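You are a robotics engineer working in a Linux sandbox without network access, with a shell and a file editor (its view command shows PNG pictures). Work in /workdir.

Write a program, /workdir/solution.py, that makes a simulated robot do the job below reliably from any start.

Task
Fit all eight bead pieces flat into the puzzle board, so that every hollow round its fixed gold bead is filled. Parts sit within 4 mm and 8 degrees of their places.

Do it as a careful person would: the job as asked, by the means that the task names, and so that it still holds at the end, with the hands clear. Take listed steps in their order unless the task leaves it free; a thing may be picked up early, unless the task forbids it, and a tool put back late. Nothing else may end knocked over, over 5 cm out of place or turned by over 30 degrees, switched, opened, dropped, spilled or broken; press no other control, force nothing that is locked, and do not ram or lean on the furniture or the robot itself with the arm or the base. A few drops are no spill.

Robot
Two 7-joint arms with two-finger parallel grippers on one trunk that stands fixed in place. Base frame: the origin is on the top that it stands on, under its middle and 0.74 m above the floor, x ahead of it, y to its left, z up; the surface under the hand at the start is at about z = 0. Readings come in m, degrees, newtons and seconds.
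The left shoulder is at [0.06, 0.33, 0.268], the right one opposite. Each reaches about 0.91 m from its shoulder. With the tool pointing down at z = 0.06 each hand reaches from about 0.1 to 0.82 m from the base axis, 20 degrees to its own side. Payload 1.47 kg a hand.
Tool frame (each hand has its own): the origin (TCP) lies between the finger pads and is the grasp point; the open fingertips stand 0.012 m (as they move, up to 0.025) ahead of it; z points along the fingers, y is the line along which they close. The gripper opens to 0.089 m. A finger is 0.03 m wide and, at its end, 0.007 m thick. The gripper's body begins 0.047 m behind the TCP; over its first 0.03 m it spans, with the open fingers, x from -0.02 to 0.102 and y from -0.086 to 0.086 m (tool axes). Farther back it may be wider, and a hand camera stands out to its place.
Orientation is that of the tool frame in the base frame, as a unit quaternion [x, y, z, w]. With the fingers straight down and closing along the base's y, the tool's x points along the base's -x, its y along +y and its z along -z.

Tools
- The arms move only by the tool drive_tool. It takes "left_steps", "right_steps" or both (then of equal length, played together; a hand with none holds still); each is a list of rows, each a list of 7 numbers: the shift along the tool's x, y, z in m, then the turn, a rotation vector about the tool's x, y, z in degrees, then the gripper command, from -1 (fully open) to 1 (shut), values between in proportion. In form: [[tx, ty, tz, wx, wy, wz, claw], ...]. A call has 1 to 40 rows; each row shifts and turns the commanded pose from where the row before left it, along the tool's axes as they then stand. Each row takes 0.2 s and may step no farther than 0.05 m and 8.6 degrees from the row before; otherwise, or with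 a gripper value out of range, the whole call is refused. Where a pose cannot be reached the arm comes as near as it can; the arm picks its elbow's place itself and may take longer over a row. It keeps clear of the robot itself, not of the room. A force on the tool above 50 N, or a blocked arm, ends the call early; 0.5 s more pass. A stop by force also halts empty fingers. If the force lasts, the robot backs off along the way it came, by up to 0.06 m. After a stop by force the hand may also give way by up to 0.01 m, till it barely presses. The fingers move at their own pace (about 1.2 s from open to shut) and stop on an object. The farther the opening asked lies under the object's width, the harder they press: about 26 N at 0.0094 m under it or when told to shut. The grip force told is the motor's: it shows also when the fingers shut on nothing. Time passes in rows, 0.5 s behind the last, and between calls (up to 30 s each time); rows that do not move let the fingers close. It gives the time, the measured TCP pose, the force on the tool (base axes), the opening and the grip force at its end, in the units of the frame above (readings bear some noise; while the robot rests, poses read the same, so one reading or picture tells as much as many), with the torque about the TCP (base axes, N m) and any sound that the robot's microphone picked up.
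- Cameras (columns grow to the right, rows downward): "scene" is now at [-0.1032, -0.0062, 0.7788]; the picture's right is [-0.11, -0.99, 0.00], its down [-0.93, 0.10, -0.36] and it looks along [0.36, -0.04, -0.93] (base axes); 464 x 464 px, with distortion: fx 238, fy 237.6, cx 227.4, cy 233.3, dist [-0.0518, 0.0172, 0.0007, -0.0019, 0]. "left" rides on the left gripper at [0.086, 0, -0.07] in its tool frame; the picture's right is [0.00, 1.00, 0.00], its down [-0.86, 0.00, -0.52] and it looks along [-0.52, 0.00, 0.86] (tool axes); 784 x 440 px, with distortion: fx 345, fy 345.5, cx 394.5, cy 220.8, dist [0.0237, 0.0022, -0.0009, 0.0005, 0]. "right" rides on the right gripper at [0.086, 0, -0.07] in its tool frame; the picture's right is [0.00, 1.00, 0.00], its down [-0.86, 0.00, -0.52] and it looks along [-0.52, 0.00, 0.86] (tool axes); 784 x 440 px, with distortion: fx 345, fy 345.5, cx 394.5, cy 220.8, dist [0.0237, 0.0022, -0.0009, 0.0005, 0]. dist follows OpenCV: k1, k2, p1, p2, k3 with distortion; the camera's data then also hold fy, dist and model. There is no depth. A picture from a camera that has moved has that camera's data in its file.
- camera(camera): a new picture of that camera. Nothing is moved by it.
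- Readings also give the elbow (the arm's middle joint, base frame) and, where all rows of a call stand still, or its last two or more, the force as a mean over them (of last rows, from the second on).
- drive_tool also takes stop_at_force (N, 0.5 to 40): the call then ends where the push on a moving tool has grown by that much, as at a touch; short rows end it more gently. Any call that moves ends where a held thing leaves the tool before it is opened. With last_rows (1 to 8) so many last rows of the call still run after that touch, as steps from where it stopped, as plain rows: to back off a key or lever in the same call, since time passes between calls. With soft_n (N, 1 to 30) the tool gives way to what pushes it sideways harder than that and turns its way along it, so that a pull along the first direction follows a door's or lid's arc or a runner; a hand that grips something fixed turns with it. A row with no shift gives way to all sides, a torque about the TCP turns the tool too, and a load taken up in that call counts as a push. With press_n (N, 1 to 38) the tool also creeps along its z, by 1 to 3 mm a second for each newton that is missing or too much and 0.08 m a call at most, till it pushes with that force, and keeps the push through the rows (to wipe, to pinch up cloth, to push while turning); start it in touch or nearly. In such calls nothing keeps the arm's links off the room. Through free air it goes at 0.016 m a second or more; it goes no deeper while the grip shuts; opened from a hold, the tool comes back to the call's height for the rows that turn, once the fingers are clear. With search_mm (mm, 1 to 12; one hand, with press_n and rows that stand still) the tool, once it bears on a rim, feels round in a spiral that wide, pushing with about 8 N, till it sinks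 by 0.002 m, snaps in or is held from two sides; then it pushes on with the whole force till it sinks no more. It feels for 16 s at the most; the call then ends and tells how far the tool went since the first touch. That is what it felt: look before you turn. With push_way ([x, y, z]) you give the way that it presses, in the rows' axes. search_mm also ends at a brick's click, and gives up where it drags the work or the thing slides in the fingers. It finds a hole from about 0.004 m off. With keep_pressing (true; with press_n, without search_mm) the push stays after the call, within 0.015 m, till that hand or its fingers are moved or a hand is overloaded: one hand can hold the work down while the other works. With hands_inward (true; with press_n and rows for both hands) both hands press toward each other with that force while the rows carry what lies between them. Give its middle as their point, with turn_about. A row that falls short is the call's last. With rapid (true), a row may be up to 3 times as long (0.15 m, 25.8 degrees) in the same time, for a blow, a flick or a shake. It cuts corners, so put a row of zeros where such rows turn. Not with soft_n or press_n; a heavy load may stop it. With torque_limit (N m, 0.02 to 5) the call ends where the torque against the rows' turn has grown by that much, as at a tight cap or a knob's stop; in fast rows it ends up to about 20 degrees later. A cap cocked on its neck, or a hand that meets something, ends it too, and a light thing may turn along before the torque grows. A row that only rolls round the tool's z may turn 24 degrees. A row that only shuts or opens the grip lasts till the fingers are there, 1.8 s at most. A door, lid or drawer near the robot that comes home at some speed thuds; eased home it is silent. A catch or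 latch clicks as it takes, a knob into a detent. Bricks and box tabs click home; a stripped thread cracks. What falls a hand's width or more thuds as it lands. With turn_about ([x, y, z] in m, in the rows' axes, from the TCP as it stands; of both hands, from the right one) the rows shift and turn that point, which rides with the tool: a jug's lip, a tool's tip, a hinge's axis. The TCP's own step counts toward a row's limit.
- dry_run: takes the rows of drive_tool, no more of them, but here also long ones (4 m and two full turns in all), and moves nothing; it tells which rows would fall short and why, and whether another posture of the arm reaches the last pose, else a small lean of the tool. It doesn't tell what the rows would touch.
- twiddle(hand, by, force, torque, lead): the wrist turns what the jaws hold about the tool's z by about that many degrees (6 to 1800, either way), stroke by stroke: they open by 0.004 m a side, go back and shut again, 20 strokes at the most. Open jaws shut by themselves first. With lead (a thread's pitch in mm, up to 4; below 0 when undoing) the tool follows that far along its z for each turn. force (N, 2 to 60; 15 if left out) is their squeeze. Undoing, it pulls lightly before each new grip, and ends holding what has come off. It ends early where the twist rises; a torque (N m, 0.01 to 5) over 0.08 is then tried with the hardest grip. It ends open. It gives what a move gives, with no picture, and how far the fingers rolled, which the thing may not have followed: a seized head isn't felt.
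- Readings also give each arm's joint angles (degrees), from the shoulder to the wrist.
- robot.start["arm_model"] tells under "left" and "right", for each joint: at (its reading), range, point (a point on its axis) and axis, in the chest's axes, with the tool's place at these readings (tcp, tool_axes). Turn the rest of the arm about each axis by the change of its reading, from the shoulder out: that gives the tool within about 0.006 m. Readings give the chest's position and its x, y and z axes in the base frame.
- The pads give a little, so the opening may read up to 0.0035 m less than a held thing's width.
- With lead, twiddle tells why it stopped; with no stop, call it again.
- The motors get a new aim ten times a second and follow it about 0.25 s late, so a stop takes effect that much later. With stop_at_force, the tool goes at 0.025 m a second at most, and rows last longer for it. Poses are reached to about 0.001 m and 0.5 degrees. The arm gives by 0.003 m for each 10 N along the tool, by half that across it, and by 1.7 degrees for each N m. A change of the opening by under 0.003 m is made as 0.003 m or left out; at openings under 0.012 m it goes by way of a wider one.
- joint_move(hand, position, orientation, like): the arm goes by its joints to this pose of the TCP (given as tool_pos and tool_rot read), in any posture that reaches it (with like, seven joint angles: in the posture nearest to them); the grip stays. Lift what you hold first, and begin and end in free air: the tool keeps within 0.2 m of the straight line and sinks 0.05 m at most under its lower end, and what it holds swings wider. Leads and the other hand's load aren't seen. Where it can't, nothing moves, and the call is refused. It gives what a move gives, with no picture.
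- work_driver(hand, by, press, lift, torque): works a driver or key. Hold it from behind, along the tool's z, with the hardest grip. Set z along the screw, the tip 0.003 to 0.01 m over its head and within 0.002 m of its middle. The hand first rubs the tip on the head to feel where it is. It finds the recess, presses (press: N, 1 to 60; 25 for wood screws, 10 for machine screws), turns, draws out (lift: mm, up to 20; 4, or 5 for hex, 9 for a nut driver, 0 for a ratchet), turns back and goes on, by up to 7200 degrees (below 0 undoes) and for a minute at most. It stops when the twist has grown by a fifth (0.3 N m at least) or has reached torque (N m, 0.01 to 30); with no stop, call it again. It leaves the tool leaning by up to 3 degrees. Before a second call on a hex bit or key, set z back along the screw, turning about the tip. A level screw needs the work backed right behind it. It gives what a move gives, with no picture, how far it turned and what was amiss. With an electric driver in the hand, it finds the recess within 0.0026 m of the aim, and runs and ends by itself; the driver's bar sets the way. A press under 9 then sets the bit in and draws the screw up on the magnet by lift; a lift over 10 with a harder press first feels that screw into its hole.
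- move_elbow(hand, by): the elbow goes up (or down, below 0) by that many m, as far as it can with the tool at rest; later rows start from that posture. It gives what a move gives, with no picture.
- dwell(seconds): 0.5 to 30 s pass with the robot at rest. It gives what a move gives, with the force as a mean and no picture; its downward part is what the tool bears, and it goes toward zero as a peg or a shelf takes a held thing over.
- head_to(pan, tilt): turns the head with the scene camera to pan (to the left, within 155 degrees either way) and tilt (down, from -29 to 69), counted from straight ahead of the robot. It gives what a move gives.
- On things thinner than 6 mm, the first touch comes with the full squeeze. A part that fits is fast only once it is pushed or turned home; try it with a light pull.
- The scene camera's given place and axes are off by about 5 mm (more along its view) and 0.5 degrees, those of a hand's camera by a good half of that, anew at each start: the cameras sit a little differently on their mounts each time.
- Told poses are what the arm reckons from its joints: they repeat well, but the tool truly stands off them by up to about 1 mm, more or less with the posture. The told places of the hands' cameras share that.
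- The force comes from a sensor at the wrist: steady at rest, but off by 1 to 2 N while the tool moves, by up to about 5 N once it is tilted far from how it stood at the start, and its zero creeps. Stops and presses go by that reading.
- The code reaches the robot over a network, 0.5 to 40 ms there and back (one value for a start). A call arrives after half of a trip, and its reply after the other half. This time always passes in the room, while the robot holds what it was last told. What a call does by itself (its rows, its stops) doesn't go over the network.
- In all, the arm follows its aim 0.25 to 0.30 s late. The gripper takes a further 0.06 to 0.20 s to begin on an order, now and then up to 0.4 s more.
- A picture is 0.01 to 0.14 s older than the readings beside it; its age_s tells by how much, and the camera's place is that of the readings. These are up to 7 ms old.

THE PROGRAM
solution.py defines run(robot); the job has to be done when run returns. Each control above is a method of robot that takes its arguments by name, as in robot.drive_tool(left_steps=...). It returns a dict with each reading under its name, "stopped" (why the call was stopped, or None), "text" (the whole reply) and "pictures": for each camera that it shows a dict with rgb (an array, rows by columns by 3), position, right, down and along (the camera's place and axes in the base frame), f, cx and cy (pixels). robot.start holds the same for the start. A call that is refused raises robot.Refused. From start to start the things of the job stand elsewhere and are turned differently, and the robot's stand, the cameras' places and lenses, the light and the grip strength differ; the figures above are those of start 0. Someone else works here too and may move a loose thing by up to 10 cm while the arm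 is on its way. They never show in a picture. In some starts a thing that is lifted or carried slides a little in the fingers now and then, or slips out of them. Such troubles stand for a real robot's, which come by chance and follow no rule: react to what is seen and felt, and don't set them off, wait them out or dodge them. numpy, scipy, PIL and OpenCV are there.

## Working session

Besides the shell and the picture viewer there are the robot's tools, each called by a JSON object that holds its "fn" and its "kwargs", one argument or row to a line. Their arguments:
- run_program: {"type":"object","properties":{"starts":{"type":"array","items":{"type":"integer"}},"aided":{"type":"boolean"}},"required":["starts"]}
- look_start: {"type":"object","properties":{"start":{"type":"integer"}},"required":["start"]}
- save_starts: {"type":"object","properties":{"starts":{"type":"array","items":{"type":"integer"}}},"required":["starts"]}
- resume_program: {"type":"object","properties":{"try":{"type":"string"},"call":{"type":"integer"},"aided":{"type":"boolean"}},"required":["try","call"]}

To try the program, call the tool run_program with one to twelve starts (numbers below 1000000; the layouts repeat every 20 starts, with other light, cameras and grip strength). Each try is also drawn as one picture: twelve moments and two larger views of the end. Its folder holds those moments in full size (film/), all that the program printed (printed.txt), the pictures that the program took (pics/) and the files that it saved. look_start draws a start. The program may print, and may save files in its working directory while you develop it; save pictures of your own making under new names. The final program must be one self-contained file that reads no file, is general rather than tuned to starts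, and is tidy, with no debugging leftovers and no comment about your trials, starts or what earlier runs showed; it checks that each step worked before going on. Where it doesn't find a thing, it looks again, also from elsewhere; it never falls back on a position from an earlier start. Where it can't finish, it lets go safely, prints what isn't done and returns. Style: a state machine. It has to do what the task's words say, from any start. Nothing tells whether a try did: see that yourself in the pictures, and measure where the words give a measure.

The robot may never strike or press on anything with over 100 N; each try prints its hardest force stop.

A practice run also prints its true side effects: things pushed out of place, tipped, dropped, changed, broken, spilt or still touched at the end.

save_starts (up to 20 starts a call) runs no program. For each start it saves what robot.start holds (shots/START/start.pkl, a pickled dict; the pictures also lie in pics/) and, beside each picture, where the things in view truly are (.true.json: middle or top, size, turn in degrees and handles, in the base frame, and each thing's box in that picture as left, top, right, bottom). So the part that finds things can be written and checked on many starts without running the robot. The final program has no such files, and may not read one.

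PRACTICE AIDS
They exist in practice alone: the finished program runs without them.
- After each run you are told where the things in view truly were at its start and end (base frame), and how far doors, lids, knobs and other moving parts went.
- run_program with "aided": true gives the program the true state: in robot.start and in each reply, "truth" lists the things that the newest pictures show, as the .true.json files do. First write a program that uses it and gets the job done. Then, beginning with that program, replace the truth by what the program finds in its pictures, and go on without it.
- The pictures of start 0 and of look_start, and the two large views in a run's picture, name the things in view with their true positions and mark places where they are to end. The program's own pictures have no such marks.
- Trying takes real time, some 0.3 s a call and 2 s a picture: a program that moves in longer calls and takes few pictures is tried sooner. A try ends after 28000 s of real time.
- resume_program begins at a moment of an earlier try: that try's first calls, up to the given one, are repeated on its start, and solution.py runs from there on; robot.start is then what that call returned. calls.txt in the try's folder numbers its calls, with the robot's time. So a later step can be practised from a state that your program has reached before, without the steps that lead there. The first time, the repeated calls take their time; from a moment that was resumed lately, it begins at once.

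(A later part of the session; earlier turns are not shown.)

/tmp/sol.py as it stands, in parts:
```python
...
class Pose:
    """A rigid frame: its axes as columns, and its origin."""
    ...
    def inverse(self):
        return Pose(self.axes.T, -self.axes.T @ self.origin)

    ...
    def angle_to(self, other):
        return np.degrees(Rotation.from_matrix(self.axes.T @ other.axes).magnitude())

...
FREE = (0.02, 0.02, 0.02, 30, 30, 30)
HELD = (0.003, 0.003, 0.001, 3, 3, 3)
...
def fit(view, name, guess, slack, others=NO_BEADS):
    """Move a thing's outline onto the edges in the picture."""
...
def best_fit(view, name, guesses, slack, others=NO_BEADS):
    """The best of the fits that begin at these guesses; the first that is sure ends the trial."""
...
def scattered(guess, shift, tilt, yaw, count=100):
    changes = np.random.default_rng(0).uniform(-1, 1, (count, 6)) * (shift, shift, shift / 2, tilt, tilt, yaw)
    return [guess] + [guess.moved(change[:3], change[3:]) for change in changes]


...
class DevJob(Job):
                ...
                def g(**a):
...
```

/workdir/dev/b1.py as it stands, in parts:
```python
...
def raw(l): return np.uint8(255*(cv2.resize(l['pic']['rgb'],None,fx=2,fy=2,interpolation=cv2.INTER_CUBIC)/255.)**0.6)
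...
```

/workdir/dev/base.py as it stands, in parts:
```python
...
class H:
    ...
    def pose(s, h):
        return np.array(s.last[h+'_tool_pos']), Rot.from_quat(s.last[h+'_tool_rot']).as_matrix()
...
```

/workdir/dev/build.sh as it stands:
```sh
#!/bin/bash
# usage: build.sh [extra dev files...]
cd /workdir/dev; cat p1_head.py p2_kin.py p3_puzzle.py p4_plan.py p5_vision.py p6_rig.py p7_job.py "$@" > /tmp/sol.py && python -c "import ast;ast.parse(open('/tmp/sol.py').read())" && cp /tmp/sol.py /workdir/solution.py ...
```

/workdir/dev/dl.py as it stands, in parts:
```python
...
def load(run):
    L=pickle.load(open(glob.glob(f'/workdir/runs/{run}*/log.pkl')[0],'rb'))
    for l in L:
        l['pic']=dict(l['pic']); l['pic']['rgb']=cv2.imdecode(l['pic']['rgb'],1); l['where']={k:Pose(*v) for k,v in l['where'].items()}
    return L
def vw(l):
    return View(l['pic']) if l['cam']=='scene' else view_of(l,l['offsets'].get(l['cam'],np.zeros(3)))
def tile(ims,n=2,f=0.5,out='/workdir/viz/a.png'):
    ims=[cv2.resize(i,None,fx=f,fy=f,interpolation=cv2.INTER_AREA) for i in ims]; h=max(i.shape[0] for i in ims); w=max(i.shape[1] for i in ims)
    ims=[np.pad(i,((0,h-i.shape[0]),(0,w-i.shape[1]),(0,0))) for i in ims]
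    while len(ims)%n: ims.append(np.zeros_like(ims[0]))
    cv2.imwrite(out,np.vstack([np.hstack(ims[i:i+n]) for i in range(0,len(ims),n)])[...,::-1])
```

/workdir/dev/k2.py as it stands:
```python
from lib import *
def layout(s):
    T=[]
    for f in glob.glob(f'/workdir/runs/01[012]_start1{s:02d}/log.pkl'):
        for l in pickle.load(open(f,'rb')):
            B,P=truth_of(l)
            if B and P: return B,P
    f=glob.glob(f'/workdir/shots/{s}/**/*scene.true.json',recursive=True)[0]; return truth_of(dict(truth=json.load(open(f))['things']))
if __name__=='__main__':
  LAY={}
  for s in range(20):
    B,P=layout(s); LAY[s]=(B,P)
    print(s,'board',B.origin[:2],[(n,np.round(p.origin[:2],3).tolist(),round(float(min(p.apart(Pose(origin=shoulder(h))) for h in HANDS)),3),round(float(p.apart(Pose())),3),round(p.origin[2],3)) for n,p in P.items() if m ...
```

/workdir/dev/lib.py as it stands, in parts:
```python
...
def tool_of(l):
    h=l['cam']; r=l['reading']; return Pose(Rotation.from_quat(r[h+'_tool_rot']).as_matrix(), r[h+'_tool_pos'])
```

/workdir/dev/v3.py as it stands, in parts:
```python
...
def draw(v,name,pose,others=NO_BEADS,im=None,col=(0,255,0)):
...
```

```bash
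cd /workdir; sed -n 290,560p dev/p7_job.py
```

```text
                    look = self.plan_look(name, Pose(origin=highest))
                    if look:
                        return self.begin(look, State.PRESS)
                move = self.plan_move(name)
                if move:
                    return self.begin(move, State.APPROACH)
                if name in self.vague:
                    look = self.plan_look(name, self.where[name])
                    if look:
                        return self.begin(look, State.LOCATE)
                    self.lose(name)
                    return State.CHOOSE
        return State.FINISH

    def survey(self):
        """Search the table for all that is missing, from one place after another till it plainly shows."""
        wanted, best = self.missing(), {}
        for view in self.wide_views():
            for name in wanted:
                for score, pose in search(view, name, TABLE, WALL_TOP if name == BOARD else RADIUS, 3):
                    behind_arm = pose.origin[0] < 0.12 and abs(pose.origin[1]) > 0.36
                    doubts = behind_arm + sum(thing == name and pose.apart(spot) < 0.03 for thing, spot in self.misses)
                    best[name] = max(best.get(name, (0.0, None)), (score * 0.6 ** doubts, pose), key=lambda hint: hint[0])
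            if all(best[name][0] > (0.5 if name == BOARD else 0.75) for name in wanted):
                break
        for name in wanted:
            score, pose = best[name]
            self.tries[name] += 1 if score > 0.1 else MOST_TRIES // 3
            if score > 0.1:
                self.where[name] = pose.at_height(0) if name == BOARD else pose
                self.vague.add(name)
        if BOARD in wanted:
            self.oriented, self.board_in_doubt = False, True
        return State.CHOOSE

    def calibrate(self):
        """Find how far a hand's camera sits off its told place, from how a thing seems to move as the wrist rolls."""
        hand = self.errand.hand
        self.tries[hand] += 1
        names = [BOARD] + [name for name in self.loose() if not self.on_board(name)]
        looks = [Look(hand, name, self.where[name], rolls, 0.3 * rank + (name != BOARD))
                 for name in names for rank, rolls in enumerate(SWINGS)]
        look = cheapest(self.unworn(looks, 0.7), self.rig.parking)
        if look is None:
            self.tries[hand] = MOST_TRIES
            return State.CHOOSE
        self.worn[look.key] += 1
        if not self.rig.start(look):
            return State.CHOOSE
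        slopes, places, corners = [], [], around(look.spot, 0.13)
        for tool in look.route():
            self.rig.drive(hand, tool)
            view = self.look(hand)
            found = find_board(view, corners, LEVEL) if look.name == BOARD else find_lying(view, look.name, corners)
            if found.support < LIKELY:
                self.lose(look.name)
                return State.CHOOSE
            slopes.append(np.c_[np.eye(3, 2), -self.rig.tool(hand).axes])
            places.append(found.pose.origin - look.spot.origin)
        slopes, places = np.vstack(slopes), np.concatenate(places)
        solution = np.linalg.lstsq(slopes, places, rcond=None)[0]
        if np.abs(slopes @ solution - places).max() < 0.002 and np.linalg.norm(solution[2:]) < 0.025:
            self.offsets[hand] = solution[2:]
        return State.CHOOSE

    def inspect(self):
        """Look the board over: where it lies, how the pieces go into it and which of them are there."""
        look = self.errand
        self.worn[look.key] += 1
        if not self.rig.start(look):
            return State.CHOOSE
        view = self.look(look.hand)
        if not self.see_board(view, self.beads() if self.oriented else NO_BEADS):
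            self.lose(BOARD)
            return State.CHOOSE
        if self.board.apart(look.spot) > 0.03:
            return State.CHOOSE
        if not self.seats:
            self.seats = solve_tiling(set(itertools.product(range(CELLS), repeat=2)) - {self.gold}, list(SHAPES))
            if not self.seats:
                self.gold, self.oriented = None, False
                return State.CHOOSE
            self.order = best_order(self.seats, np.r_[cell_xy(self.gold), SEAT])
        were_seated = [name for name in self.order if name in self.seated]
        for name in self.order:
            if name not in were_seated and (name not in self.where or self.on_board(name)):
                self.see_on_board(view, name)
        if not any(self.on_board(name) for name in self.loose()):
            for name in were_seated:
                self.see_on_board(view, name)
        self.board_in_doubt = False
        return State.CHOOSE

    def locate(self):
        """Take a close look at a piece for which no move was found from afar."""
        look = self.errand
        self.worn[look.key] += 1
        if self.rig.start(look):
            self.see_piece(self.look(look.hand), look.name)
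        return State.CHOOSE

    def approach(self):
        """Go above the piece, and see that it and its neighbours lie so that the move will work."""
        move = self.errand
        if not self.rig.start(move):
            return self.give_up_move(1)
        planned, wear = move.source, 0 if move.name in self.vague else 0.5
        if not self.see_piece(self.look(move.hand), move.name):
            return State.CHOOSE
        move.source = self.where[move.name]
        as_planned = move.source.apart(planned) < 0.03 and move.source.angle_to(planned) < 25
        if not (as_planned and self.fit_fingers(move) and self.can_finish(move)):
            return self.give_up_move(wear)
        if not self.rig.reaches(move.hand, list(move.route()), move.opening):
            return self.give_up_move(2)
        return State.PICK

    def pick(self):
        """Look once more from close by, come down round the piece, grip it and lift it."""
        move, rig, hand = self.errand, self.rig, self.errand.hand
        if not rig.drive(hand, move.lifted(move.source)):
            return self.give_up_move(1)
        view, lying = self.look(hand), move.source.origin[2] < RADIUS + 0.002
        found = fit(view, move.name, move.source, LYING if lying else HELD, self.beads(but=move.name))
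        if found.support < LIKELY:
            return self.give_up_move(1)
        move.source = self.where[move.name] = found.pose if lying else unsunk(view, move.name, found.pose, self.board)
        if not self.fit_fingers(move):
            return self.give_up_move(0.5)
        rig.grip(hand, move.opening)
        rig.drive(hand, move.lifted(move.source))
        home = (move.source @ move.grasp.tool).moved(move.short * UP)
        short = move.short + rig.lower(hand, home, 0.004 if lying else 0.002, 5)
        if short > min(move.short + 0.004, MOST_SHORT + 0.001):
            rig.withdraw(hand, move.opening)
            self.board_in_doubt = True
            return self.give_up_move(1)
        if rig.reading["stopped"]:
            rig.drive(hand, rig.tool(hand).moved(0.0007 * UP))
        rig.grip(hand, 0)
        if abs(rig.gap(hand) - move.grasp.width) > 0.004:
            rig.withdraw(hand, max(move.opening, rig.gap(hand) + RELEASE_PLAY))
            return self.give_up_move(1)
        del self.where[move.name]
        move.grasp = replace(move.grasp, tool=move.source.moved(-short * UP).inverse() @ move.source @ move.grasp.tool)
        return State.CARRY if rig.drive(hand, move.lifted(move.source), step=0.02) else State.RECOVER

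    def carry(self):
        """Bring the piece above its goal, following any sliding in the fingers and any shift of the board."""
        move, rig, hand = self.errand, self.rig, self.errand.hand
        for leg in range(6):
            view = self.look(hand)
            if not self.see_hold(view) or (leg and move.spin is not None and not self.see_goal(view)):
                break
            over, tool = move.lifted(move.goal), rig.tool(hand)
            if leg and over.apart(tool) < 0.003 and over.angle_to(tool) < 5:
                return State.SET_DOWN if move.spin is None else State.INSERT
            if not self.can_finish(replace(move, source=tool @ move.grasp.tool.inverse())) or not rig.drive(hand, over):
                break
        return State.RECOVER

    def insert(self):
        """Lower the piece to just above its seat, aim once more, lower it till it touches and let go."""
        move, rig, hand = self.errand, self.rig, self.errand.hand
        hover = max(self.drop(move) + 0.006, 0.013)
        if rig.lower(hand, (move.goal @ move.grasp.tool).moved(hover * UP), 0.005, 6) > 0.004:
            return State.RECOVER
        view = self.look(hand)
        if not self.see_hold(view) or not self.see_goal(view):
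            return State.RECOVER
        home, drop = move.goal @ move.grasp.tool, self.drop(move)
        if home.apart(rig.tool(hand)) > 0.004 or home.angle_to(rig.tool(hand)) > 8:
            self.tries[move.name] += 1
            risen = rig.rise(hand, move.lifted(move.goal).origin[2])
            return State.CARRY if risen and self.tries[move.name] < MOST_TRIES else State.RECOVER
        rig.drive(hand, home.at_height(rig.tool(hand).origin[2]))
        height = rig.lower(hand, home.moved(-0.003 * UP), 0.001, 3) - 0.003
        if height > max(drop + 0.004, 0.009):
            return State.RECOVER
        rig.withdraw(hand, move.grasp.width + RELEASE_PLAY, 0.085)
        self.where[move.name] = move.goal
        return State.CHECK

    def check(self):
        """See that the piece went home. After the last one, the whole board is looked over."""
        name, view = self.errand.name, self.look(self.errand.hand)
        if self.see_board(view, self.beads()) and shows_seated(view, name, self.seat(name), self.beads(but=name)):
            self.seated.add(name)
            del self.where[name]
        self.board_in_doubt = name not in self.seated or len(self.seated) == len(SHAPES)
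        return State.CHOOSE

    def press(self):
        """Push a piece that hangs just above its seat home, with shut fingers on its highest bead."""
        look, rig = self.errand, self.rig
        self.presses[look.name] += 1
        self.board_in_doubt = True
        if rig.start(look):
            rig.grip(look.hand, 0)
            home = Pose(rig.tool(look.hand).axes, (*look.spot.origin[:2], SEAT + RADIUS + tip_lead(0) - 0.003))
            if rig.drive(look.hand, home.moved((look.spot.origin[2] - SEAT + 0.015) * UP)):
                rig.lower(look.hand, home, 0.001, 8)
            rig.rise(look.hand, CLEAR_HEIGHT)
        return State.CHOOSE

    def set_down(self):
        """Lower the piece till it touches the table and let go."""
        move, rig, hand = self.errand, self.rig, self.errand.hand
        rig.lower(hand, rig.tool(hand).at_height((move.goal @ move.grasp.tool).origin[2] - 0.003), 0.002, 3)
        self.where[move.name] = (rig.tool(hand) @ move.grasp.tool.inverse()).levelled().at_height(RADIUS)
        self.vague.add(move.name)
        rig.grip(hand, rig.gap(hand) + GRIP_PLAYS[0])
        rig.drive(hand, backed_off(rig.tool(hand)))
        self.worn = Counter({key: count for key, count in self.worn.items() if key[0] != move.name})
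        return State.CHOOSE

    def recover(self):
        """After a move went wrong, put the piece aside if it is still held; otherwise see where it fell."""
        move, rig, hand = self.errand, self.rig, self.errand.hand
        self.board_in_doubt |= rig.tool(hand).apart(self.board) < 0.16
        rig.grip(hand, 0)
        if rig.holds(hand):
            held = rig.tool(hand) @ move.grasp.tool.inverse()
            asides = [replace(move, source=held, goal=Pose(turn("z", yaw) @ held.axes, spot.origin),
                              spin=None, cost=spot.apart(held) + abs(yaw) / 300)
                      for spot in free_spots(self.beads(), self.board, held) for yaw in range(-135, 136, 45)]
            move = self.errand = cheapest(asides, rig.parking, np.inf) or replace(move, goal=move.source, spin=None)
            over = move.lifted(move.goal).moved(0.02 * UP)
            if rig.rise(hand, over.origin[2]):
                rig.drive(hand, over)
            rig.grip(hand, 0)
            if rig.holds(hand):
                return State.SET_DOWN
        rig.rise(hand, CLEAR_HEIGHT)
        rig.grip(hand, move.opening)
        rig.drive(hand, backed_off(rig.tool(hand)))
        self.board_in_doubt |= rig.tool(hand).apart(self.board) < 0.16
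        pose = find_piece(self.look(hand), move.name, around(rig.tool(hand), 0.15), self.beads(), self.board)
        self.where.update({move.name: pose} if pose else {})
        return State.CHOOSE

    def finish(self):
        """Take the hands clear and tell how it stands."""
        self.rig.park_both()
        left = [name for name in SHAPES if name not in self.seated]
        if left:
            print("Not done: these pieces are not seen seated in the board:", ", ".join(left))
        elif self.board_in_doubt:
            print("All eight pieces were put in, but the board could not be looked over at the end.")
        else:
            print("Done: all eight pieces are seated in the board.")


def run(robot):
    Job(robot).run()
```

```bash
cd /workdir; dev/build.sh dbg.py
```

```text
1653 /workdir/solution.py
```

{"fn": "run_program", "kwargs": {
  "starts": [500,502,505,507,512,513,514,518],
  "aided": false
}}

```text
start 500: the program ran to its end; ended at 407 s after 265 calls; force stops 0; side effects: none; picture: runs/023_start500/film.png
truly, at the start (base frame, m): puzzle board middle [0.135, -0.174, 0.015], turned -157.0 degrees; bead puzzle piece middle [0.245, -0.416, 0.01], turned -2.0 degrees; bead puzzle piece middle [0.386, 0.332, 0.01], turned 166.0 degrees; bead puzzle piece middle [0.323, -0.132, 0.01], turned -47.0 degrees; bead puzzle piece middle [0.197, 0.021, 0.01], turned 33.0 degrees; bead puzzle piece middle [0.409, 0.012, 0.01], turned -97.0 degrees; bead puzzle piece middle [0.349, -0.267, 0.01], turned 5.0 degrees; bead puzzle piece middle [0.171, -0.355, 0.01], turned -84.0 degrees; bead puzzle piece middle [0.195, 0.261, 0.01], turned -148.0 degrees; stock box middle [0.645, 0.436, 0.075], turned -92.0 degrees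; stock box middle [0.645, 0.44, 0.025], turned -85.0 degrees; stock jar middle [0.648, -0.5, 0.055], turned 130.0 degrees
truly, at the end (base frame, m): puzzle board middle [0.135, -0.174, 0.015], turned -157.0 degrees; bead puzzle piece middle [0.176, -0.191, 0.02], turned -157.0 degrees; bead puzzle piece middle [0.123, -0.224, 0.02], turned -158.0 degrees; bead puzzle piece middle [0.168, -0.172, 0.02], turned -157.0 degrees; bead puzzle piece middle [0.111, -0.196, 0.02], turned -158.0 degrees; bead puzzle piece middle [0.122, -0.169, 0.02], turned 23.0 degrees; bead puzzle piece middle [0.156, -0.121, 0.02], turned -157.0 degrees; bead puzzle piece middle [0.128, -0.133, 0.02], turned -158.0 degrees; bead puzzle piece middle [0.082, -0.153, 0.02], turned -158.0 degrees
    0s #0 SURVEY missing []
   11s #2 CALIBRATE l board p-90 (90,) [-0.5  0.4  1. ]
   23s #5 INSPECT l board p-90 (90,) (0.1363 -0.1741 0.0000 y22.8 t0.0) seated 0  
   26s #6 CALIBRATE r black p-30 w40 f0.0 RELOC(0.3600 0.2000 0.0100 y-90.0 t0.0) [ 0.3  1.8 -1.9]
   50s #9 APPROACH r black p-30 w40 f0.0 RELOC(0.3400 0.0600 0.0100 y-0.0 t0.0) pi ca SET_DOWN
   84s #13 APPROACH l black p-90 w40 f0.0  pi ca in ch ok
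  115s #19 APPROACH l blue p-90 w61 f0.5  pi ca in ch ok
  143s #25 APPROACH l purple p-90 w41 f0.5  pi ca in ch ok
  175s #31 APPROACH r pink p-90 w40 f11.6 RELOC(0.3400 -0.0400 0.0100 y-0.0 t0.0) pi ca SET_DOWN
  211s #35 APPROACH l pink p-90 w40 f0.5  pi ca in ch ok
  239s #41 APPROACH r red p-90 w61 f6.3 RELOC(0.3400 -0.0400 0.0100 y-0.0 t0.0) pi ca SET_DOWN
  274s #45 APPROACH l red p-60 w61 f0.5  pi ca in ch ok
  308s #51 APPROACH l orange p-60 w20 f0.0  pi ca in ch ok
  337s #57 APPROACH l green p-60 w40 f0.5  pi ca in ch ok
  367s #63 APPROACH l white p-60 w61 f1.0  pi ca in ch ok
  396s #69 INSPECT l board p-60 (120,) (0.1359 -0.1736 0.0000 y22.8 t0.0) seated 8  
Done: all eight pieces are seated in the board.
  400s #70 FINISH end 407s ext 0.509

start 502: the program ran to its end; ended at 299 s after 228 calls; force stops 0; side effects: none; picture: runs/023_start502/film.png
truly, at the start (base frame, m): puzzle board middle [0.192, -0.127, 0.015], turned 63.0 degrees; bead puzzle piece middle [0.234, 0.166, 0.01], turned -167.0 degrees; bead puzzle piece middle [0.525, 0.159, 0.01], turned 157.0 degrees; bead puzzle piece middle [0.173, -0.293, 0.01], turned -122.0 degrees; bead puzzle piece middle [0.352, 0.307, 0.01], turned 165.0 degrees; bead puzzle piece middle [0.341, 0.051, 0.01], turned 159.0 degrees; bead puzzle piece middle [0.429, -0.013, 0.01], turned 82.0 degrees; bead puzzle piece middle [0.573, -0.17, 0.01], turned -158.0 degrees; bead puzzle piece middle [0.393, 0.183, 0.01], turned -78.0 degrees
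truly, at the end (base frame, m): puzzle board middle [0.192, -0.127, 0.015], turned 63.0 degrees; bead puzzle piece middle [0.151, -0.14, 0.02], turned 64.0 degrees; bead puzzle piece middle [0.169, -0.081, 0.02], turned 64.0 degrees; bead puzzle piece middle [0.169, -0.15, 0.02], turned 63.0 degrees; bead puzzle piece middle [0.197, -0.094, 0.02], turned 63.0 degrees; bead puzzle piece middle [0.206, -0.123, 0.02], turned 153.0 degrees; bead puzzle piece middle [0.21, -0.182, 0.02], turned 63.0 degrees; bead puzzle piece middle [0.224, -0.155, 0.02], turned -117.0 degrees; bead puzzle piece middle [0.248, -0.109, 0.02], turned -27.0 degrees
    0s #0 SURVEY missing []
    5s #1 CALIBRATE l board p-90 (0,) [-1.3  0.   0.2]
   16s #4 INSPECT l board p-90 (0,) (0.1930 -0.1254 0.0000 y63.2 t0.0) seated 0  
   19s #5 APPROACH l black p-90 w40 f0.0  pi ca in ch ok
   47s #11 APPROACH l blue p-30 w61 f0.5  pi ca RECOVER None SET_DOWN
   88s #14 INSPECT l board p-30 (-30,) (0.1926 -0.1253 0.0000 y63.2 t0.0) seated 1  
   93s #15 APPROACH l blue p-30 w61 f0.5  pi ca in ch ok
  119s #21 APPROACH l purple p-30 w41 f0.5  pi ca in ch ok
  145s #27 CALIBRATE r pink p-90 w40 f0.5  [ 2.3  0.6 -1.7]
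  160s #30 APPROACH r pink p-90 w40 f0.5  pi ca in ch ok
  183s #36 APPROACH l red p-90 w61 f0.5  pi ca in ch ok
  213s #42 APPROACH l orange p-90 w20 f0.0  pi ca in ch ok
  239s #48 APPROACH l green p-90 w40 f0.5  pi ca in ch ok
  266s #54 APPROACH l white p-90 w49 f1.0  pi ca in ch ok
  290s #60 INSPECT l board p-90 (30,) (0.1921 -0.1247 0.0000 y63.1 t0.0) seated 8  
Done: all eight pieces are seated in the board.
  294s #61 FINISH end 299s ext 0.570

start 505: the program ran to its end; ended at 311 s after 230 calls; force stops 0; side effects: none; picture: runs/023_start505/film.png
truly, at the start (base frame, m): puzzle board middle [0.32, -0.098, 0.015], turned 8.0 degrees; bead puzzle piece middle [0.468, 0.184, 0.01], turned 94.0 degrees; bead puzzle piece middle [0.278, -0.242, 0.01], turned -163.0 degrees; bead puzzle piece middle [0.267, 0.108, 0.01], turned 147.0 degrees; bead puzzle piece middle [0.522, -0.204, 0.01], turned 151.0 degrees; bead puzzle piece middle [0.196, -0.412, 0.01], turned -117.0 degrees; bead puzzle piece middle [0.295, 0.28, 0.01], turned 131.0 degrees; bead puzzle piece middle [0.16, 0.038, 0.01], turned -5.0 degrees; bead puzzle piece middle [0.161, -0.233, 0.01], turned -88.0 degrees
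truly, at the end (base frame, m): puzzle board middle [0.32, -0.098, 0.015], turned 8.0 degrees; bead puzzle piece middle [0.286, -0.072, 0.02], turned 8.0 degrees; bead puzzle piece middle [0.345, -0.053, 0.02], turned 9.0 degrees; bead puzzle piece middle [0.289, -0.093, 0.02], turned 7.0 degrees; bead puzzle piece middle [0.35, -0.084, 0.02], turned 8.0 degrees; bead puzzle piece middle [0.332, -0.107, 0.02], turned -82.0 degrees; bead puzzle piece middle [0.286, -0.144, 0.02], turned 6.0 degrees; bead puzzle piece middle [0.317, -0.14, 0.02], turned 8.0 degrees; bead puzzle piece middle [0.367, -0.133, 0.02], turned -82.0 degrees
    0s #0 SURVEY[cpu 14] missing []
   30s #5 CALIBRATE r board p-90 (0,) [-0.8  1.5 -1.1]
   42s #8 INSPECT r board p-90 (0,) (0.3215 -0.0987 0.0000 y7.7 t0.0) seated 0  
   44s #9 CALIBRATE l black p-30 w41 f0.0  [ 5.3 -1.9 -5.9]
   60s #12 APPROACH l black p-30 w41 f0.0  pi ca in ch ok
   86s #18 APPROACH l blue p-30 w61 f0.5  pi ca in ch ok
  112s #24 APPROACH r purple p-90 w41 f0.5  pi ca in ch ok
  140s #30 APPROACH r pink p-90 w40 f0.5  pi ca in ch ok
  165s #36 APPROACH r red p-90 w61 f0.5  pi ca in ch ok
  190s #42 APPROACH r orange p-90 w20 f0.0  pi ca in ch ok
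  218s #48 APPROACH r green p-90 w40 f0.5  pi ca in ch ok
  245s #54 APPROACH[cpu 8] r white p-90 w61 f5.3 RELOC(0.3600 0.0400 0.0100 y90.0 t0.0) pi ca SET_DOWN
  281s #58 APPROACH r white p-90 w49 f1.0  pi ca in ch ok
  302s #64 INSPECT r board p-90 (-30,) (0.3218 -0.0993 0.0000 y7.7 t0.0) seated 8  
Done: all eight pieces are seated in the board.
  307s #65 FINISH end 311s ext 0.552

start 507: the program ran to its end; ended at 307 s after 228 calls; force stops 0; side effects: none; picture: runs/023_start507/film.png
truly, at the start (base frame, m): puzzle board middle [0.273, 0.134, 0.015], turned -66.0 degrees; bead puzzle piece middle [0.167, -0.202, 0.01], turned 150.0 degrees; bead puzzle piece middle [0.435, 0.207, 0.01], turned -1.0 degrees; bead puzzle piece middle [0.301, -0.117, 0.01], turned -68.0 degrees; bead puzzle piece middle [0.459, 0.043, 0.01], turned -147.0 degrees; bead puzzle piece middle [0.594, 0.177, 0.01], turned 28.0 degrees; bead puzzle piece middle [0.506, -0.179, 0.01], turned -128.0 degrees; bead puzzle piece middle [0.328, -0.252, 0.01], turned 118.0 degrees; bead puzzle piece middle [0.215, 0.361, 0.01], turned 21.0 degrees; stock box middle [0.695, 0.536, 0.075], turned -92.0 degrees; stock box middle [0.695, 0.54, 0.025], turned -85.0 degrees
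truly, at the end (base frame, m): puzzle board middle [0.274, 0.134, 0.015], turned -66.0 degrees; bead puzzle piece middle [0.289, 0.174, 0.02], turned -66.0 degrees; bead puzzle piece middle [0.323, 0.123, 0.02], turned -66.0 degrees; bead puzzle piece middle [0.27, 0.166, 0.02], turned -66.0 degrees; bead puzzle piece middle [0.296, 0.11, 0.02], turned -66.0 degrees; bead puzzle piece middle [0.269, 0.121, 0.02], turned 115.0 degrees; bead puzzle piece middle [0.219, 0.155, 0.02], turned -66.0 degrees; bead puzzle piece middle [0.232, 0.127, 0.02], turned -66.0 degrees; bead puzzle piece middle [0.253, 0.08, 0.02], turned 113.0 degrees
    0s #0 SURVEY missing []
    6s #1 CALIBRATE l board p-90 (0,) [ 4.3 -0.1 -7. ]
   18s #4 INSPECT l board p-90 (0,) (0.2724 0.1367 0.0000 y24.3 t0.0) seated 0  
   20s #5 CALIBRATE r black p-30 w49 f3.8 RELOC(0.3600 0.0000 0.0100 y-0.0 t0.0) [-0.1  2.3 -6.8]
   42s #8 APPROACH r black p-30 w49 f3.8 RELOC(0.4400 -0.0600 0.0100 y180.0 t0.0) pi ca SET_DOWN
   84s #12 APPROACH r black p-30 w40 f0.0  pi ca in ch ok
  107s #18 APPROACH r blue p-30 w61 f0.5  pi ca in ch ok
  135s #25 APPROACH r purple p-30 w41 f0.5  pi ca in ch ok
  159s #31 APPROACH r pink p-30 w40 f0.5  pi ca in ch ok
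  190s #38 APPROACH l red p-60 w61 f0.5  pi ca in ch ok
  223s #44 APPROACH l orange p-60 w20 f0.0  pi ca in ch ok
  247s #50 APPROACH l green p-60 w41 f0.5  pi ca in ch ok
  270s #56 APPROACH l white p-60 w49 f1.0  pi ca in ch ok
  298s #62 INSPECT l board p-60 (-30,) (0.2727 0.1345 0.0000 y24.1 t0.0) seated 8  
Done: all eight pieces are seated in the board.
  302s #63 FINISH end 307s ext 0.508

start 512: the program ran to its end; ended at 313 s after 234 calls; force stops 0; side effects: none; picture: runs/023_start512/film.png
truly, at the start (base frame, m): puzzle board middle [0.405, 0.048, 0.015], turned -80.0 degrees; bead puzzle piece middle [0.105, 0.081, 0.01], turned -50.0 degrees; bead puzzle piece middle [0.196, -0.019, 0.01], turned 52.0 degrees; bead puzzle piece middle [0.267, -0.187, 0.01], turned -15.0 degrees; bead puzzle piece middle [0.243, 0.078, 0.01], turned -176.0 degrees; bead puzzle piece middle [0.287, 0.216, 0.01], turned 57.0 degrees; bead puzzle piece middle [0.054, -0.126, 0.01], turned 156.0 degrees; bead puzzle piece middle [0.354, -0.226, 0.01], turned -81.0 degrees; bead puzzle piece middle [0.089, 0.224, 0.01], turned -137.0 degrees; stock box middle [0.595, 0.486, 0.075], turned -92.0 degrees; stock box middle [0.595, 0.49, 0.025], turned -85.0 degrees
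truly, at the end (base frame, m): puzzle board middle [0.405, 0.048, 0.015], turned -80.0 degrees; bead puzzle piece middle [0.43, 0.083, 0.02], turned -79.0 degrees; bead puzzle piece middle [0.451, 0.025, 0.02], turned -78.0 degrees; bead puzzle piece middle [0.41, 0.08, 0.02], turned -79.0 degrees; bead puzzle piece middle [0.42, 0.019, 0.02], turned -80.0 degrees; bead puzzle piece middle [0.397, 0.036, 0.02], turned 9.0 degrees; bead puzzle piece middle [0.357, 0.081, 0.02], turned -80.0 degrees; bead puzzle piece middle [0.363, 0.051, 0.02], turned -81.0 degrees; bead puzzle piece middle [0.372, 0.0, 0.02], turned -170.0 degrees
    0s #0 SURVEY missing []
    5s #1 CALIBRATE l board p-90 (0,) [ 0.1 -5.2 -4. ]
   17s #4 INSPECT l board p-90 (0,) (0.4057 0.0475 0.0000 y10.3 t0.0) seated 0  
   19s #5 APPROACH l black p-90 w40 f7.3 RELOC(0.3600 -0.1000 0.0100 y90.0 t0.0) pi ca SET_DOWN
   54s #9 APPROACH l black p-90 w40 f0.0  pi ca in ch ok
   76s #15 APPROACH l blue p-90 w40 f0.5  pi ca in ch ok
  100s #21 APPROACH l purple p-90 w40 f2.4 RELOC(0.2800 -0.0400 0.0100 y-0.0 t0.0) pi ca SET_DOWN
  132s #25 APPROACH l purple p-90 w41 f0.5  pi ca in ch ok
  155s #31 APPROACH l pink p-90 w40 f0.5  pi ca in ch ok
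  181s #37 CALIBRATE r red p-90 w61 f0.5  [ 0.5  1.9 -3.1]
  199s #40 APPROACH r red p-90 w61 f0.5  pi ca in ch ok
  225s #46 APPROACH r orange p-90 w20 f0.0  pi ca in ch ok
  250s #52 APPROACH r green p-90 w40 f0.5  pi ca in ch ok
  277s #58 APPROACH r white p-90 w49 f1.0  pi ca in ch ok
  305s #64 INSPECT r board p-90 (0,) (0.4045 0.0477 0.0000 y10.5 t0.0) seated 8  
Done: all eight pieces are seated in the board.
  310s #65 FINISH end 313s ext 0.510

start 513: the program ran to its end; ended at 315 s after 224 calls; force stops 0; side effects: none; picture: runs/023_start513/film.png
truly, at the start (base frame, m): puzzle board middle [0.296, 0.048, 0.015], turned -3.0 degrees; bead puzzle piece middle [0.536, 0.151, 0.01], turned 68.0 degrees; bead puzzle piece middle [0.278, -0.141, 0.01], turned 121.0 degrees; bead puzzle piece middle [0.396, 0.356, 0.01], turned 12.0 degrees; bead puzzle piece middle [0.43, 0.176, 0.01], turned -47.0 degrees; bead puzzle piece middle [0.173, -0.281, 0.01], turned 170.0 degrees; bead puzzle piece middle [0.41, -0.073, 0.01], turned -54.0 degrees; bead puzzle piece middle [0.25, 0.202, 0.01], turned -6.0 degrees; bead puzzle piece middle [0.567, -0.153, 0.01], turned 171.0 degrees
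truly, at the end (base frame, m): puzzle board middle [0.296, 0.048, 0.015], turned -2.0 degrees; bead puzzle piece middle [0.266, 0.08, 0.02], turned -2.0 degrees; bead puzzle piece middle [0.328, 0.088, 0.02], turned -2.0 degrees; bead puzzle piece middle [0.266, 0.06, 0.02], turned -1.0 degrees; bead puzzle piece middle [0.327, 0.058, 0.02], turned -2.0 degrees; bead puzzle piece middle [0.306, 0.038, 0.02], turned 177.0 degrees; bead puzzle piece middle [0.254, 0.009, 0.02], turned -2.0 degrees; bead puzzle piece middle [0.284, 0.008, 0.02], turned -1.0 degrees; bead puzzle piece middle [0.336, 0.006, 0.02], turned 177.0 degrees
    0s #0 SURVEY missing []
    4s #1 CALIBRATE l board p-90 (0,) [ 4.7  1.2 -5. ]
   17s #4 INSPECT l board p-90 (0,) (0.2975 0.0483 0.0000 y87.5 t0.0) seated 0  
   19s #5 APPROACH l black p-90 w41 f0.0  pi ca in ch ok
   45s #11 APPROACH l blue p-90 w40 f0.5  pi ca in ch ok
   72s #17 APPROACH l purple p-90 w41 f0.5  pi ca in ch ok
   94s #23 CALIBRATE r pink p-90 w40 f0.5  [ 1.8  0.2 -2.7]
  108s #26 APPROACH r pink p-90 w40 f0.5  pi ca in ch ok
  133s #32 APPROACH r red p-90 w61 f0.5  pi ca in ch ok
  159s #38 APPROACH r orange p-90 w20 f0.0  pi ca in ch ok
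  188s #44 APPROACH r green p-90 w41 f0.5  pi ca in ch ok
  212s #50 APPROACH l white p-30 w49 f1.0  (0.1738 -0.2807 0.0101 y80.3 t0.0)
    DRY left hand would fall short: row 2, 3, 4 (row 2: the arm would meet the robot's body; short by 0.02 m and 0.0 degrees; another post
  231s #51 APPROACH l white p-30 w61 f2.6  (0.1737 -0.2804 0.0101 y80.2 t0.0)
    DRY left hand would fall short: row 2, 3, 4 (row 2: the arm would meet the robot's body; short by 0.024 m and 0.0 degrees; another pos
  243s #52 APPROACH l white p-30 w61 f2.6  (0.1736 -0.2801 0.0101 y80.3 t0.0)
    DRY left hand would fall short: row 2, 3, 4 (row 2: the arm would meet the robot's body; short by 0.022 m and 0.0 degrees; another pos
  253s #53 APPROACH l white p-30 w61 f2.6  (0.1736 -0.2798 0.0101 y80.3 t0.0)
    DRY left hand would fall short: row 2, 3, 4 (row 2: the arm would meet the robot's body; short by 0.02 m and 0.0 degrees; another post
  262s #54 APPROACH l white p-30 w61 f2.6  (0.1736 -0.2803 0.0101 y80.3 t0.0)
  272s #55 APPROACH l white p-30 w49 f3.9  pi ca in ch ok
  303s #61 INSPECT l board p-30 (-30,) (0.2970 0.0493 0.0000 y87.8 t0.0) seated 8  
Done: all eight pieces are seated in the board.
  308s #62 FINISH end 314s ext 0.507

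start 514: the program ran to its end; ended at 322 s after 240 calls; force stops 0; side effects: none; picture: runs/023_start514/film.png
truly, at the start (base frame, m): puzzle board middle [0.237, -0.07, 0.015], turned 79.0 degrees; bead puzzle piece middle [0.19, 0.084, 0.01], turned -68.0 degrees; bead puzzle piece middle [0.16, -0.251, 0.01], turned 85.0 degrees; bead puzzle piece middle [0.292, 0.169, 0.01], turned 32.0 degrees; bead puzzle piece middle [0.46, -0.164, 0.01], turned 131.0 degrees; bead puzzle piece middle [0.071, -0.149, 0.01], turned -156.0 degrees; bead puzzle piece middle [0.003, 0.224, 0.01], turned -129.0 degrees; bead puzzle piece middle [0.102, -0.012, 0.01], turned -171.0 degrees; bead puzzle piece middle [0.295, -0.203, 0.01], turned 77.0 degrees
truly, at the end (base frame, m): puzzle board middle [0.237, -0.07, 0.015], turned 79.0 degrees; bead puzzle piece middle [0.202, -0.094, 0.02], turned 80.0 degrees; bead puzzle piece middle [0.204, -0.032, 0.02], turned 79.0 degrees; bead puzzle piece middle [0.222, -0.098, 0.02], turned 78.0 degrees; bead puzzle piece middle [0.234, -0.037, 0.02], turned 79.0 degrees; bead puzzle piece middle [0.25, -0.062, 0.02], turned -101.0 degrees; bead puzzle piece middle [0.27, -0.118, 0.02], turned 79.0 degrees; bead puzzle piece middle [0.276, -0.088, 0.02], turned -101.0 degrees; bead puzzle piece middle [0.286, -0.037, 0.02], turned 78.0 degrees
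    0s #0 SURVEY missing []
   12s #2 CALIBRATE l board p-90 (0,) [ 4.5  1.  -8.7]
   23s #5 INSPECT l board p-90 (0,) (0.2375 -0.0688 0.0000 y79.3 t0.0) seated 0  
   25s #6 APPROACH l black p-90 w40 f0.0  pi ca in ch ok
   51s #12 APPROACH l blue p-90 w61 f0.5  pi ca in ch ok
   76s #18 APPROACH l purple p-90 w49 f6.3 RELOC(0.3000 0.1600 0.0100 y-0.0 t0.0) pi ca SET_DOWN
  108s #22 APPROACH l purple p-90 w41 f0.5  pi ca in ch ok
  131s #29 APPROACH l pink p-90 w40 f0.5  (0.1007 -0.0118 0.0101 y9.4 t0.0)
  137s #30 APPROACH l pink p-90 w40 f5.3 RELOC(0.4800 0.0000 0.0100 y90.0 t0.0) pi ca SET_DOWN
  170s #34 APPROACH l pink p-90 w40 f0.5  pi ca in ch ok
  193s #40 APPROACH l red p-90 w61 f0.5  pi ca in ch ok
  222s #46 APPROACH l orange p-30 w40 f0.5  pi ca in ch ok
  257s #52 APPROACH l green p-30 w40 f0.5  pi ca in ch ok
  282s #58 APPROACH l white p-90 w49 f1.0  pi ca in ch ok
  311s #64 INSPECT l board p-90 (-30,) (0.2371 -0.0695 0.0000 y79.2 t0.0) seated 8  
Done: all eight pieces are seated in the board.
  317s #65 FINISH end 322s ext 0.533

start 518: the program ran to its end; ended at 253 s after 211 calls; force stops 0; side effects: none; picture: runs/023_start518/film.png
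truly, at the start (base frame, m): puzzle board middle [0.315, 0.034, 0.015], turned 153.0 degrees; bead puzzle piece middle [0.113, 0.214, 0.01], turned 60.0 degrees; bead puzzle piece middle [0.297, -0.218, 0.01], turned -115.0 degrees; bead puzzle piece middle [0.537, 0.175, 0.01], turned -145.0 degrees; bead puzzle piece middle [0.471, -0.124, 0.01], turned 153.0 degrees; bead puzzle piece middle [0.515, -0.259, 0.01], turned -22.0 degrees; bead puzzle piece middle [0.407, 0.199, 0.01], turned -154.0 degrees; bead puzzle piece middle [0.288, 0.359, 0.01], turned -163.0 degrees; bead puzzle piece middle [0.527, 0.084, 0.01], turned 55.0 degrees
truly, at the end (base frame, m): puzzle board middle [0.315, 0.034, 0.015], turned 153.0 degrees; bead puzzle piece middle [0.329, -0.007, 0.02], turned 154.0 degrees; bead puzzle piece middle [0.27, 0.011, 0.02], turned 154.0 degrees; bead puzzle piece middle [0.338, 0.011, 0.02], turned 153.0 degrees; bead puzzle piece middle [0.283, 0.039, 0.02], turned 153.0 degrees; bead puzzle piece middle [0.31, 0.049, 0.02], turned 63.0 degrees; bead puzzle piece middle [0.37, 0.053, 0.02], turned 153.0 degrees; bead puzzle piece middle [0.343, 0.067, 0.02], turned 153.0 degrees; bead puzzle piece middle [0.297, 0.09, 0.02], turned 63.0 degrees
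    0s #0 SURVEY missing []
    7s #1 CALIBRATE l board p-90 (0,) [ 1.5 -0.6  1. ]
   18s #4 INSPECT l board p-90 (0,) (0.3160 0.0340 0.0000 y63.5 t0.0) seated 0  
   21s #5 APPROACH l black p-90 w40 f0.0  pi ca in ch ok
   48s #11 APPROACH l blue p-90 w41 f0.5  pi ca in ch ok
   72s #17 APPROACH l purple p-90 w41 f0.5  pi ca in ch ok
   95s #23 APPROACH l pink p-90 w40 f0.5  (0.2877 0.3592 0.0101 y17.1 t0.0)
  101s #24 APPROACH l pink p-90 w40 f3.8  pi ca in ch ok
  122s #30 CALIBRATE r red p-60 w20 f0.0  [-0.6 -1.8 -4.5]
  139s #33 APPROACH r red p-60 w20 f0.0  pi ca in ch ok
  167s #39 APPROACH r orange p-60 w20 f0.0  pi ca in ch ok
  194s #47 APPROACH r green p-60 w40 f0.5  pi ca in ch ok
  218s #53 APPROACH r white p-60 w49 f1.0  pi ca in ch ok
  244s #60 INSPECT r board p-60 (0,) (0.3151 0.0336 0.0000 y63.2 t0.0) seated 8  
Done: all eight pieces are seated in the board.
  248s #61 FINISH end 253s ext 0.507
```

```bash
cd /workdir; cat dev/lib.py dev/dl.py dev/v3.py dev/b1.py dev/c1.py; sed -n 1,70p runs/023_start502/calls.txt
```

```text
"""dev helper: loads the parts into one namespace, and gives truth poses"""
import sys,os,pickle,glob,json,time
sys.path.insert(0,'/workdir/dev')
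for part in ('p1_head','p2_kin','p3_puzzle','p4_plan','p5_vision','p6_rig','p7_job'):
    if os.path.exists(f'/workdir/dev/{part}.py'): exec(compile(open(f'/workdir/dev/{part}.py').read(),part,'exec'))
np.set_printoptions(precision=4, suppress=True, linewidth=170)
from data import logs
NAMES=list(SHAPES)
def pose_of(n,t):
    c=np.array(SHAPES[n],float); off=np.r_[(c.mean(0)-(c.max(0)+c.min(0))/2)*PITCH,0]
    return flat(*t['centre'],t['yaw'])@Pose(origin=off)
def truth_of(l):
    T=l['truth']; P=[t for t in T if t['name'].startswith('bead')]; B=[t for t in T if 'board' in t['name']]
    return (flat(*B[0]['centre'][:2],0,B[0]['yaw']) if B else None), ({n:pose_of(n,t) for n,t in zip(NAMES,P)} if len(P)==8 else None)
def tool_of(l):
    h=l['cam']; r=l['reading']; return Pose(Rotation.from_quat(r[h+'_tool_rot']).as_matrix(), r[h+'_tool_pos'])
from v3 import *
def load(run):
    L=pickle.load(open(glob.glob(f'/workdir/runs/{run}*/log.pkl')[0],'rb'))
    for l in L:
        l['pic']=dict(l['pic']); l['pic']['rgb']=cv2.imdecode(l['pic']['rgb'],1); l['where']={k:Pose(*v) for k,v in l['where'].items()}
    return L
def vw(l):
    return View(l['pic']) if l['cam']=='scene' else view_of(l,l['offsets'].get(l['cam'],np.zeros(3)))
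def tile(ims,n=2,f=0.5,out='/workdir/viz/a.png'):
    ims=[cv2.resize(i,None,fx=f,fy=f,interpolation=cv2.INTER_AREA) for i in ims]; h=max(i.shape[0] for i in ims); w=max(i.shape[1] for i in ims)
    ims=[np.pad(i,((0,h-i.shape[0]),(0,w-i.shape[1]),(0,0))) for i in ims]
    while len(ims)%n: ims.append(np.zeros_like(ims[0]))
    cv2.imwrite(out,np.vstack([np.hstack(ims[i:i+n]) for i in range(0,len(ims),n)])[...,::-1])
from lib import *
def draw(v,name,pose,others=NO_BEADS,im=None,col=(0,255,0)):
    if im is None:
        im=np.uint8(np.clip(v.rgb*120,0,255)).copy(); im=cv2.resize(im,None,fx=2,fy=2,interpolation=cv2.INTER_CUBIC)
        c,_=cv2.findContours(cv2.resize(np.uint8(v.clear<0.5),None,fx=2,fy=2,interpolation=0),cv2.RETR_LIST,1); cv2.drawContours(im,c,-1,(255,255,0),1)
    p,n=silhouette(v,name,pose,others)
    if len(p):
        pl,c=edges(v,name,p,n,0.003); o=(c*ramp(np.abs(pl),0.0009,0.0005)).max(1)/(c.max(1)+0.03)
        for uv,oo in zip(v.project(p),o): cv2.circle(im,tuple(np.int32(uv*2+1)),1,col if oo>0.55 else (255,0,255),-1)
    return im
def view_of(l,off=(0,0,0)):
    T=tool_of(l); return View(l['pic'],T.axes@off,T,l['reading'][l['cam']+'_finger_gap'],l['tag'] in('CARRY','INSERT','lifted','over','near'))
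def dyaw(n,a,b):
    per=90 if n==BOARD else 360//len(symmetries(n)); return (a.yaw-b.yaw+per/2)%per-per/2
if __name__=='__main__':
  for run,L in logs():
    print(run)
    for l in L:
        if l['tag'] not in('high','low'): continue
        B,P=truth_of(l); n=l['name']
        if not P: continue
        t=time.time(); v=view_of(l); T=tool_of(l); c=P[n].origin[:2]
        r=search(v,n,c-0.13,c+0.13,RADIUS,2); t1=time.time()-t
        f=fit(v,n,r[0][1],LEVEL); e=T.axes.T@(f.pose.origin-P[n].origin)*1e3
        print(f"  {l['cam'][0]} {n:7s}{l['tag']:5s} score {r[0][0]:.2f}/{r[1][0]:5.2f} err {e[0]:5.1f}{e[1]:5.1f}{e[2]:5.1f} yaw {dyaw(n,f.pose,P[n]):5.1f} sup {f.support:.2f} n {f.points:3d} t {t1:.2f} {time.time()-t:.2f}",end='\n' if l['tag']=='low' else '')
from dl import *
@lru_cache
def seats_of(g): return solve_tiling({(x,y) for x in range(6) for y in range(6)}-{g},NAMES)
def others_of(l,B,placed,but): return B@np.vstack([np.r_[cell_xy(l['gold']),SEAT]]+[seats_of(l['gold'])[m]@beads_of(m) for m in placed if m!=but])
def crop(im,v,p,r=130):
    u=np.int32(v.project(p)*2); im=np.pad(im,((r,r),(r,r),(0,0))); return im[u[1]:u[1]+2*r,u[0]:u[0]+2*r]
def raw(l): return np.uint8(255*(cv2.resize(l['pic']['rgb'],None,fx=2,fy=2,interpolation=cv2.INTER_CUBIC)/255.)**0.6)
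if __name__=='__main__':
  ims=[]
  for run,k in (('012_start103',65),('012_start103',66),('012_start111',56),('012_start112',17)):
    L=load(run); l=L[k]; v=vw(l); B=l['where'][BOARD]; placed=l['seated']|{'black'}
    f=fit(v,BOARD,B,LYING,others_of(l,B,placed,None)); B=f.pose.levelled().at_height(0); seat=B@seats_of(l['gold'])['black']; o=others_of(l,B,placed,'black')
    t=fit(v,'black',seat,SEATED,o); F=[fit(v,'black',g,FREE,o) for g in scattered(seat,0.004,15,3,8)]
    print(run,k,l['tag'],'board',round(f.support,2),'there',round(t.support,2),(t.pose.origin-seat.origin)*1e3,[(round(float(x.support),2),round(float(x.pose.origin[2]-SEAT)*1e3,1)) for x in F],colour_shares(v,'black',seat@beads_of('black'),o))
    b=max(F,key=lambda x:x.support)
    ims+=[crop(raw(l),v,seat.origin),crop(draw(v,'black',t.pose,o),v,seat.origin),crop(draw(v,'black',b.pose,o),v,seat.origin)]
  tile(ims,6,1.0)
from k2 import *
import re
for f in sorted(sum((glob.glob(f'/workdir/runs/{p}_start*/log.pkl') for p in sys.argv[1:]),[])):
    s=int(re.search(r'start(\d+)',f).group(1)); B,P=layout(s%20); L=pickle.load(open(f,'rb')); out=[]; seen=set(); slides=[]
    for k,l in enumerate(L):
        n=l['name']
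        if l['tag']=='PICK' and n not in seen:
            seen.add(n); d=Pose(*l['where'][n]).apart(P[n])
            if d>0.003: out.append((n,round(d*1e3)))
        if l['tag'] in('CARRY','INSERT') and L[k-1]['tag'] in('CARRY',) and L[k-1]['name']==n:
            a,b=Pose(*L[k-1]['move'][:2]),Pose(*l['move'][:2]); d=np.linalg.norm(a.inverse()@beads_of(n)-b.inverse()@beads_of(n),axis=1).max()
            if d>0.0025: slides.append((k-1,n,round(d*1e3,1),round(a.angle_to(b),1)))
    Bs=[Pose(*l['where'][BOARD]) for l in L if BOARD in l['where'] and l['gold']]
    print(s,'moved',out,'board %.1f'%(1e3*max(b.apart(B) for b in Bs)),'slides',slides)
1 2.5 s joint_move
2 4.7 s joint_move
3 4.7 s camera
4 10.1 s joint_move
5 10.9 s drive_tool
6 10.9 s camera
7 13.6 s drive_tool
8 13.6 s camera
9 16.5 s drive_tool
10 16.5 s camera
11 18.8 s joint_move
12 18.8 s camera
13 23.2 s drive_tool
14 25.9 s joint_move
15 25.9 s camera
16 26.3 s dry_run
17 28.1 s drive_tool
18 28.1 s camera
19 28.9 s drive_tool
20 29.7 s drive_tool
21 32.9 s drive_tool
22 34.8 s drive_tool
23 36.0 s drive_tool
24 36.0 s camera
25 38.9 s drive_tool
26 38.9 s camera
27 40.7 s drive_tool
28 40.8 s camera
29 41.6 s drive_tool
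30 44.4 s drive_tool
31 46.0 s drive_tool
32 46.9 s drive_tool
33 47.0 s camera
34 49.7 s drive_tool
35 52.2 s joint_move
36 54.2 s joint_move
37 56.9 s joint_move
38 58.6 s joint_move
39 60.0 s drive_tool
40 60.0 s camera
41 61.8 s dry_run
42 62.9 s drive_tool
43 63.0 s camera
44 63.8 s drive_tool
45 64.6 s drive_tool
46 67.8 s drive_tool
47 69.7 s drive_tool
48 71.7 s drive_tool
49 71.7 s camera
50 73.4 s drive_tool
51 74.2 s drive_tool
52 75.5 s drive_tool
53 77.1 s drive_tool
54 77.8 s drive_tool
55 85.8 s drive_tool
56 87.0 s drive_tool
57 88.2 s drive_tool
58 91.9 s joint_move
59 93.1 s drive_tool
60 93.1 s camera
61 94.3 s drive_tool
62 96.0 s joint_move
63 96.0 s camera
64 96.2 s dry_run
65 97.4 s drive_tool
66 97.4 s camera
67 98.2 s drive_tool
68 99.0 s drive_tool
69 102.2 s drive_tool
70 104.1 s drive_tool
```

```bash
cd /workdir/dev; cat > /tmp/t1.py <<'E'
from b1 import *
L=load('023_start502')
for k in range(10,18): print(k,L[k]['tag'],L[k]['name'],L[k]['reading']['left_finger_gap'],L[k]['reading']['left_tool_pos'])
l=L[13]; v=vw(l); T=tool_of(l); g=Pose(*l['move'][:2]); guess=T@g.inverse()
f=fit(v,'blue',guess,HELD); print(f.support,(f.pose.origin-guess.origin)*1e3,f.pose.angle_to(guess))
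f2=best_fit(v,'blue',scattered(guess,0.008,30,15),FREE); print(f2.support,(f2.pose.origin-guess.origin)*1e3,f2.pose.angle_to(guess),f2.pose.tilt)
tile([raw(l),draw(v,'blue',f.pose),raw(L[12]),draw(v,'blue',f2.pose)],2,0.5)
E
PYTHONPATH=. python /tmp/t1.py; python c1.py 023
```

```text
500 moved [] board 2.0 slides []
502 moved [] board 3.1 slides []
505 moved [] board 3.1 slides []
507 moved [] board 2.7 slides []
512 moved [] board 1.8 slides []
513 moved [] board 2.1 slides []
514 moved [] board 2.2 slides []
518 moved [] board 8.0 slides []Traceback (most recent call last):
  File "/tmp/t1.py", line 1, in <module>
    from b1 import *
  File "/workdir/dev/b1.py", line 1, in <module>
    from dl import *
  File "/workdir/dev/dl.py", line 1, in <module>
    from v3 import *
  File "/workdir/dev/v3.py", line 1, in <module>
    from lib import *
  File "/workdir/dev/lib.py", line 5, in <module>
    if os.path.exists(f'/workdir/dev/{part}.py'): exec(compile(open(f'/workdir/dev/{part}.py').read(),part,'exec'))
                                                  ~~~~^^^^^^^^^^^^^^^^^^^^^^^^^^^^^^^^^^^^^^^^^^^^^^^^^^^^^^^^^^^^^
  File "p1_head", line 12, in <module>
    def truth_of(l):
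    ^^^^^^^^^^
ModuleNotFoundError: No module named 'cv2'
```

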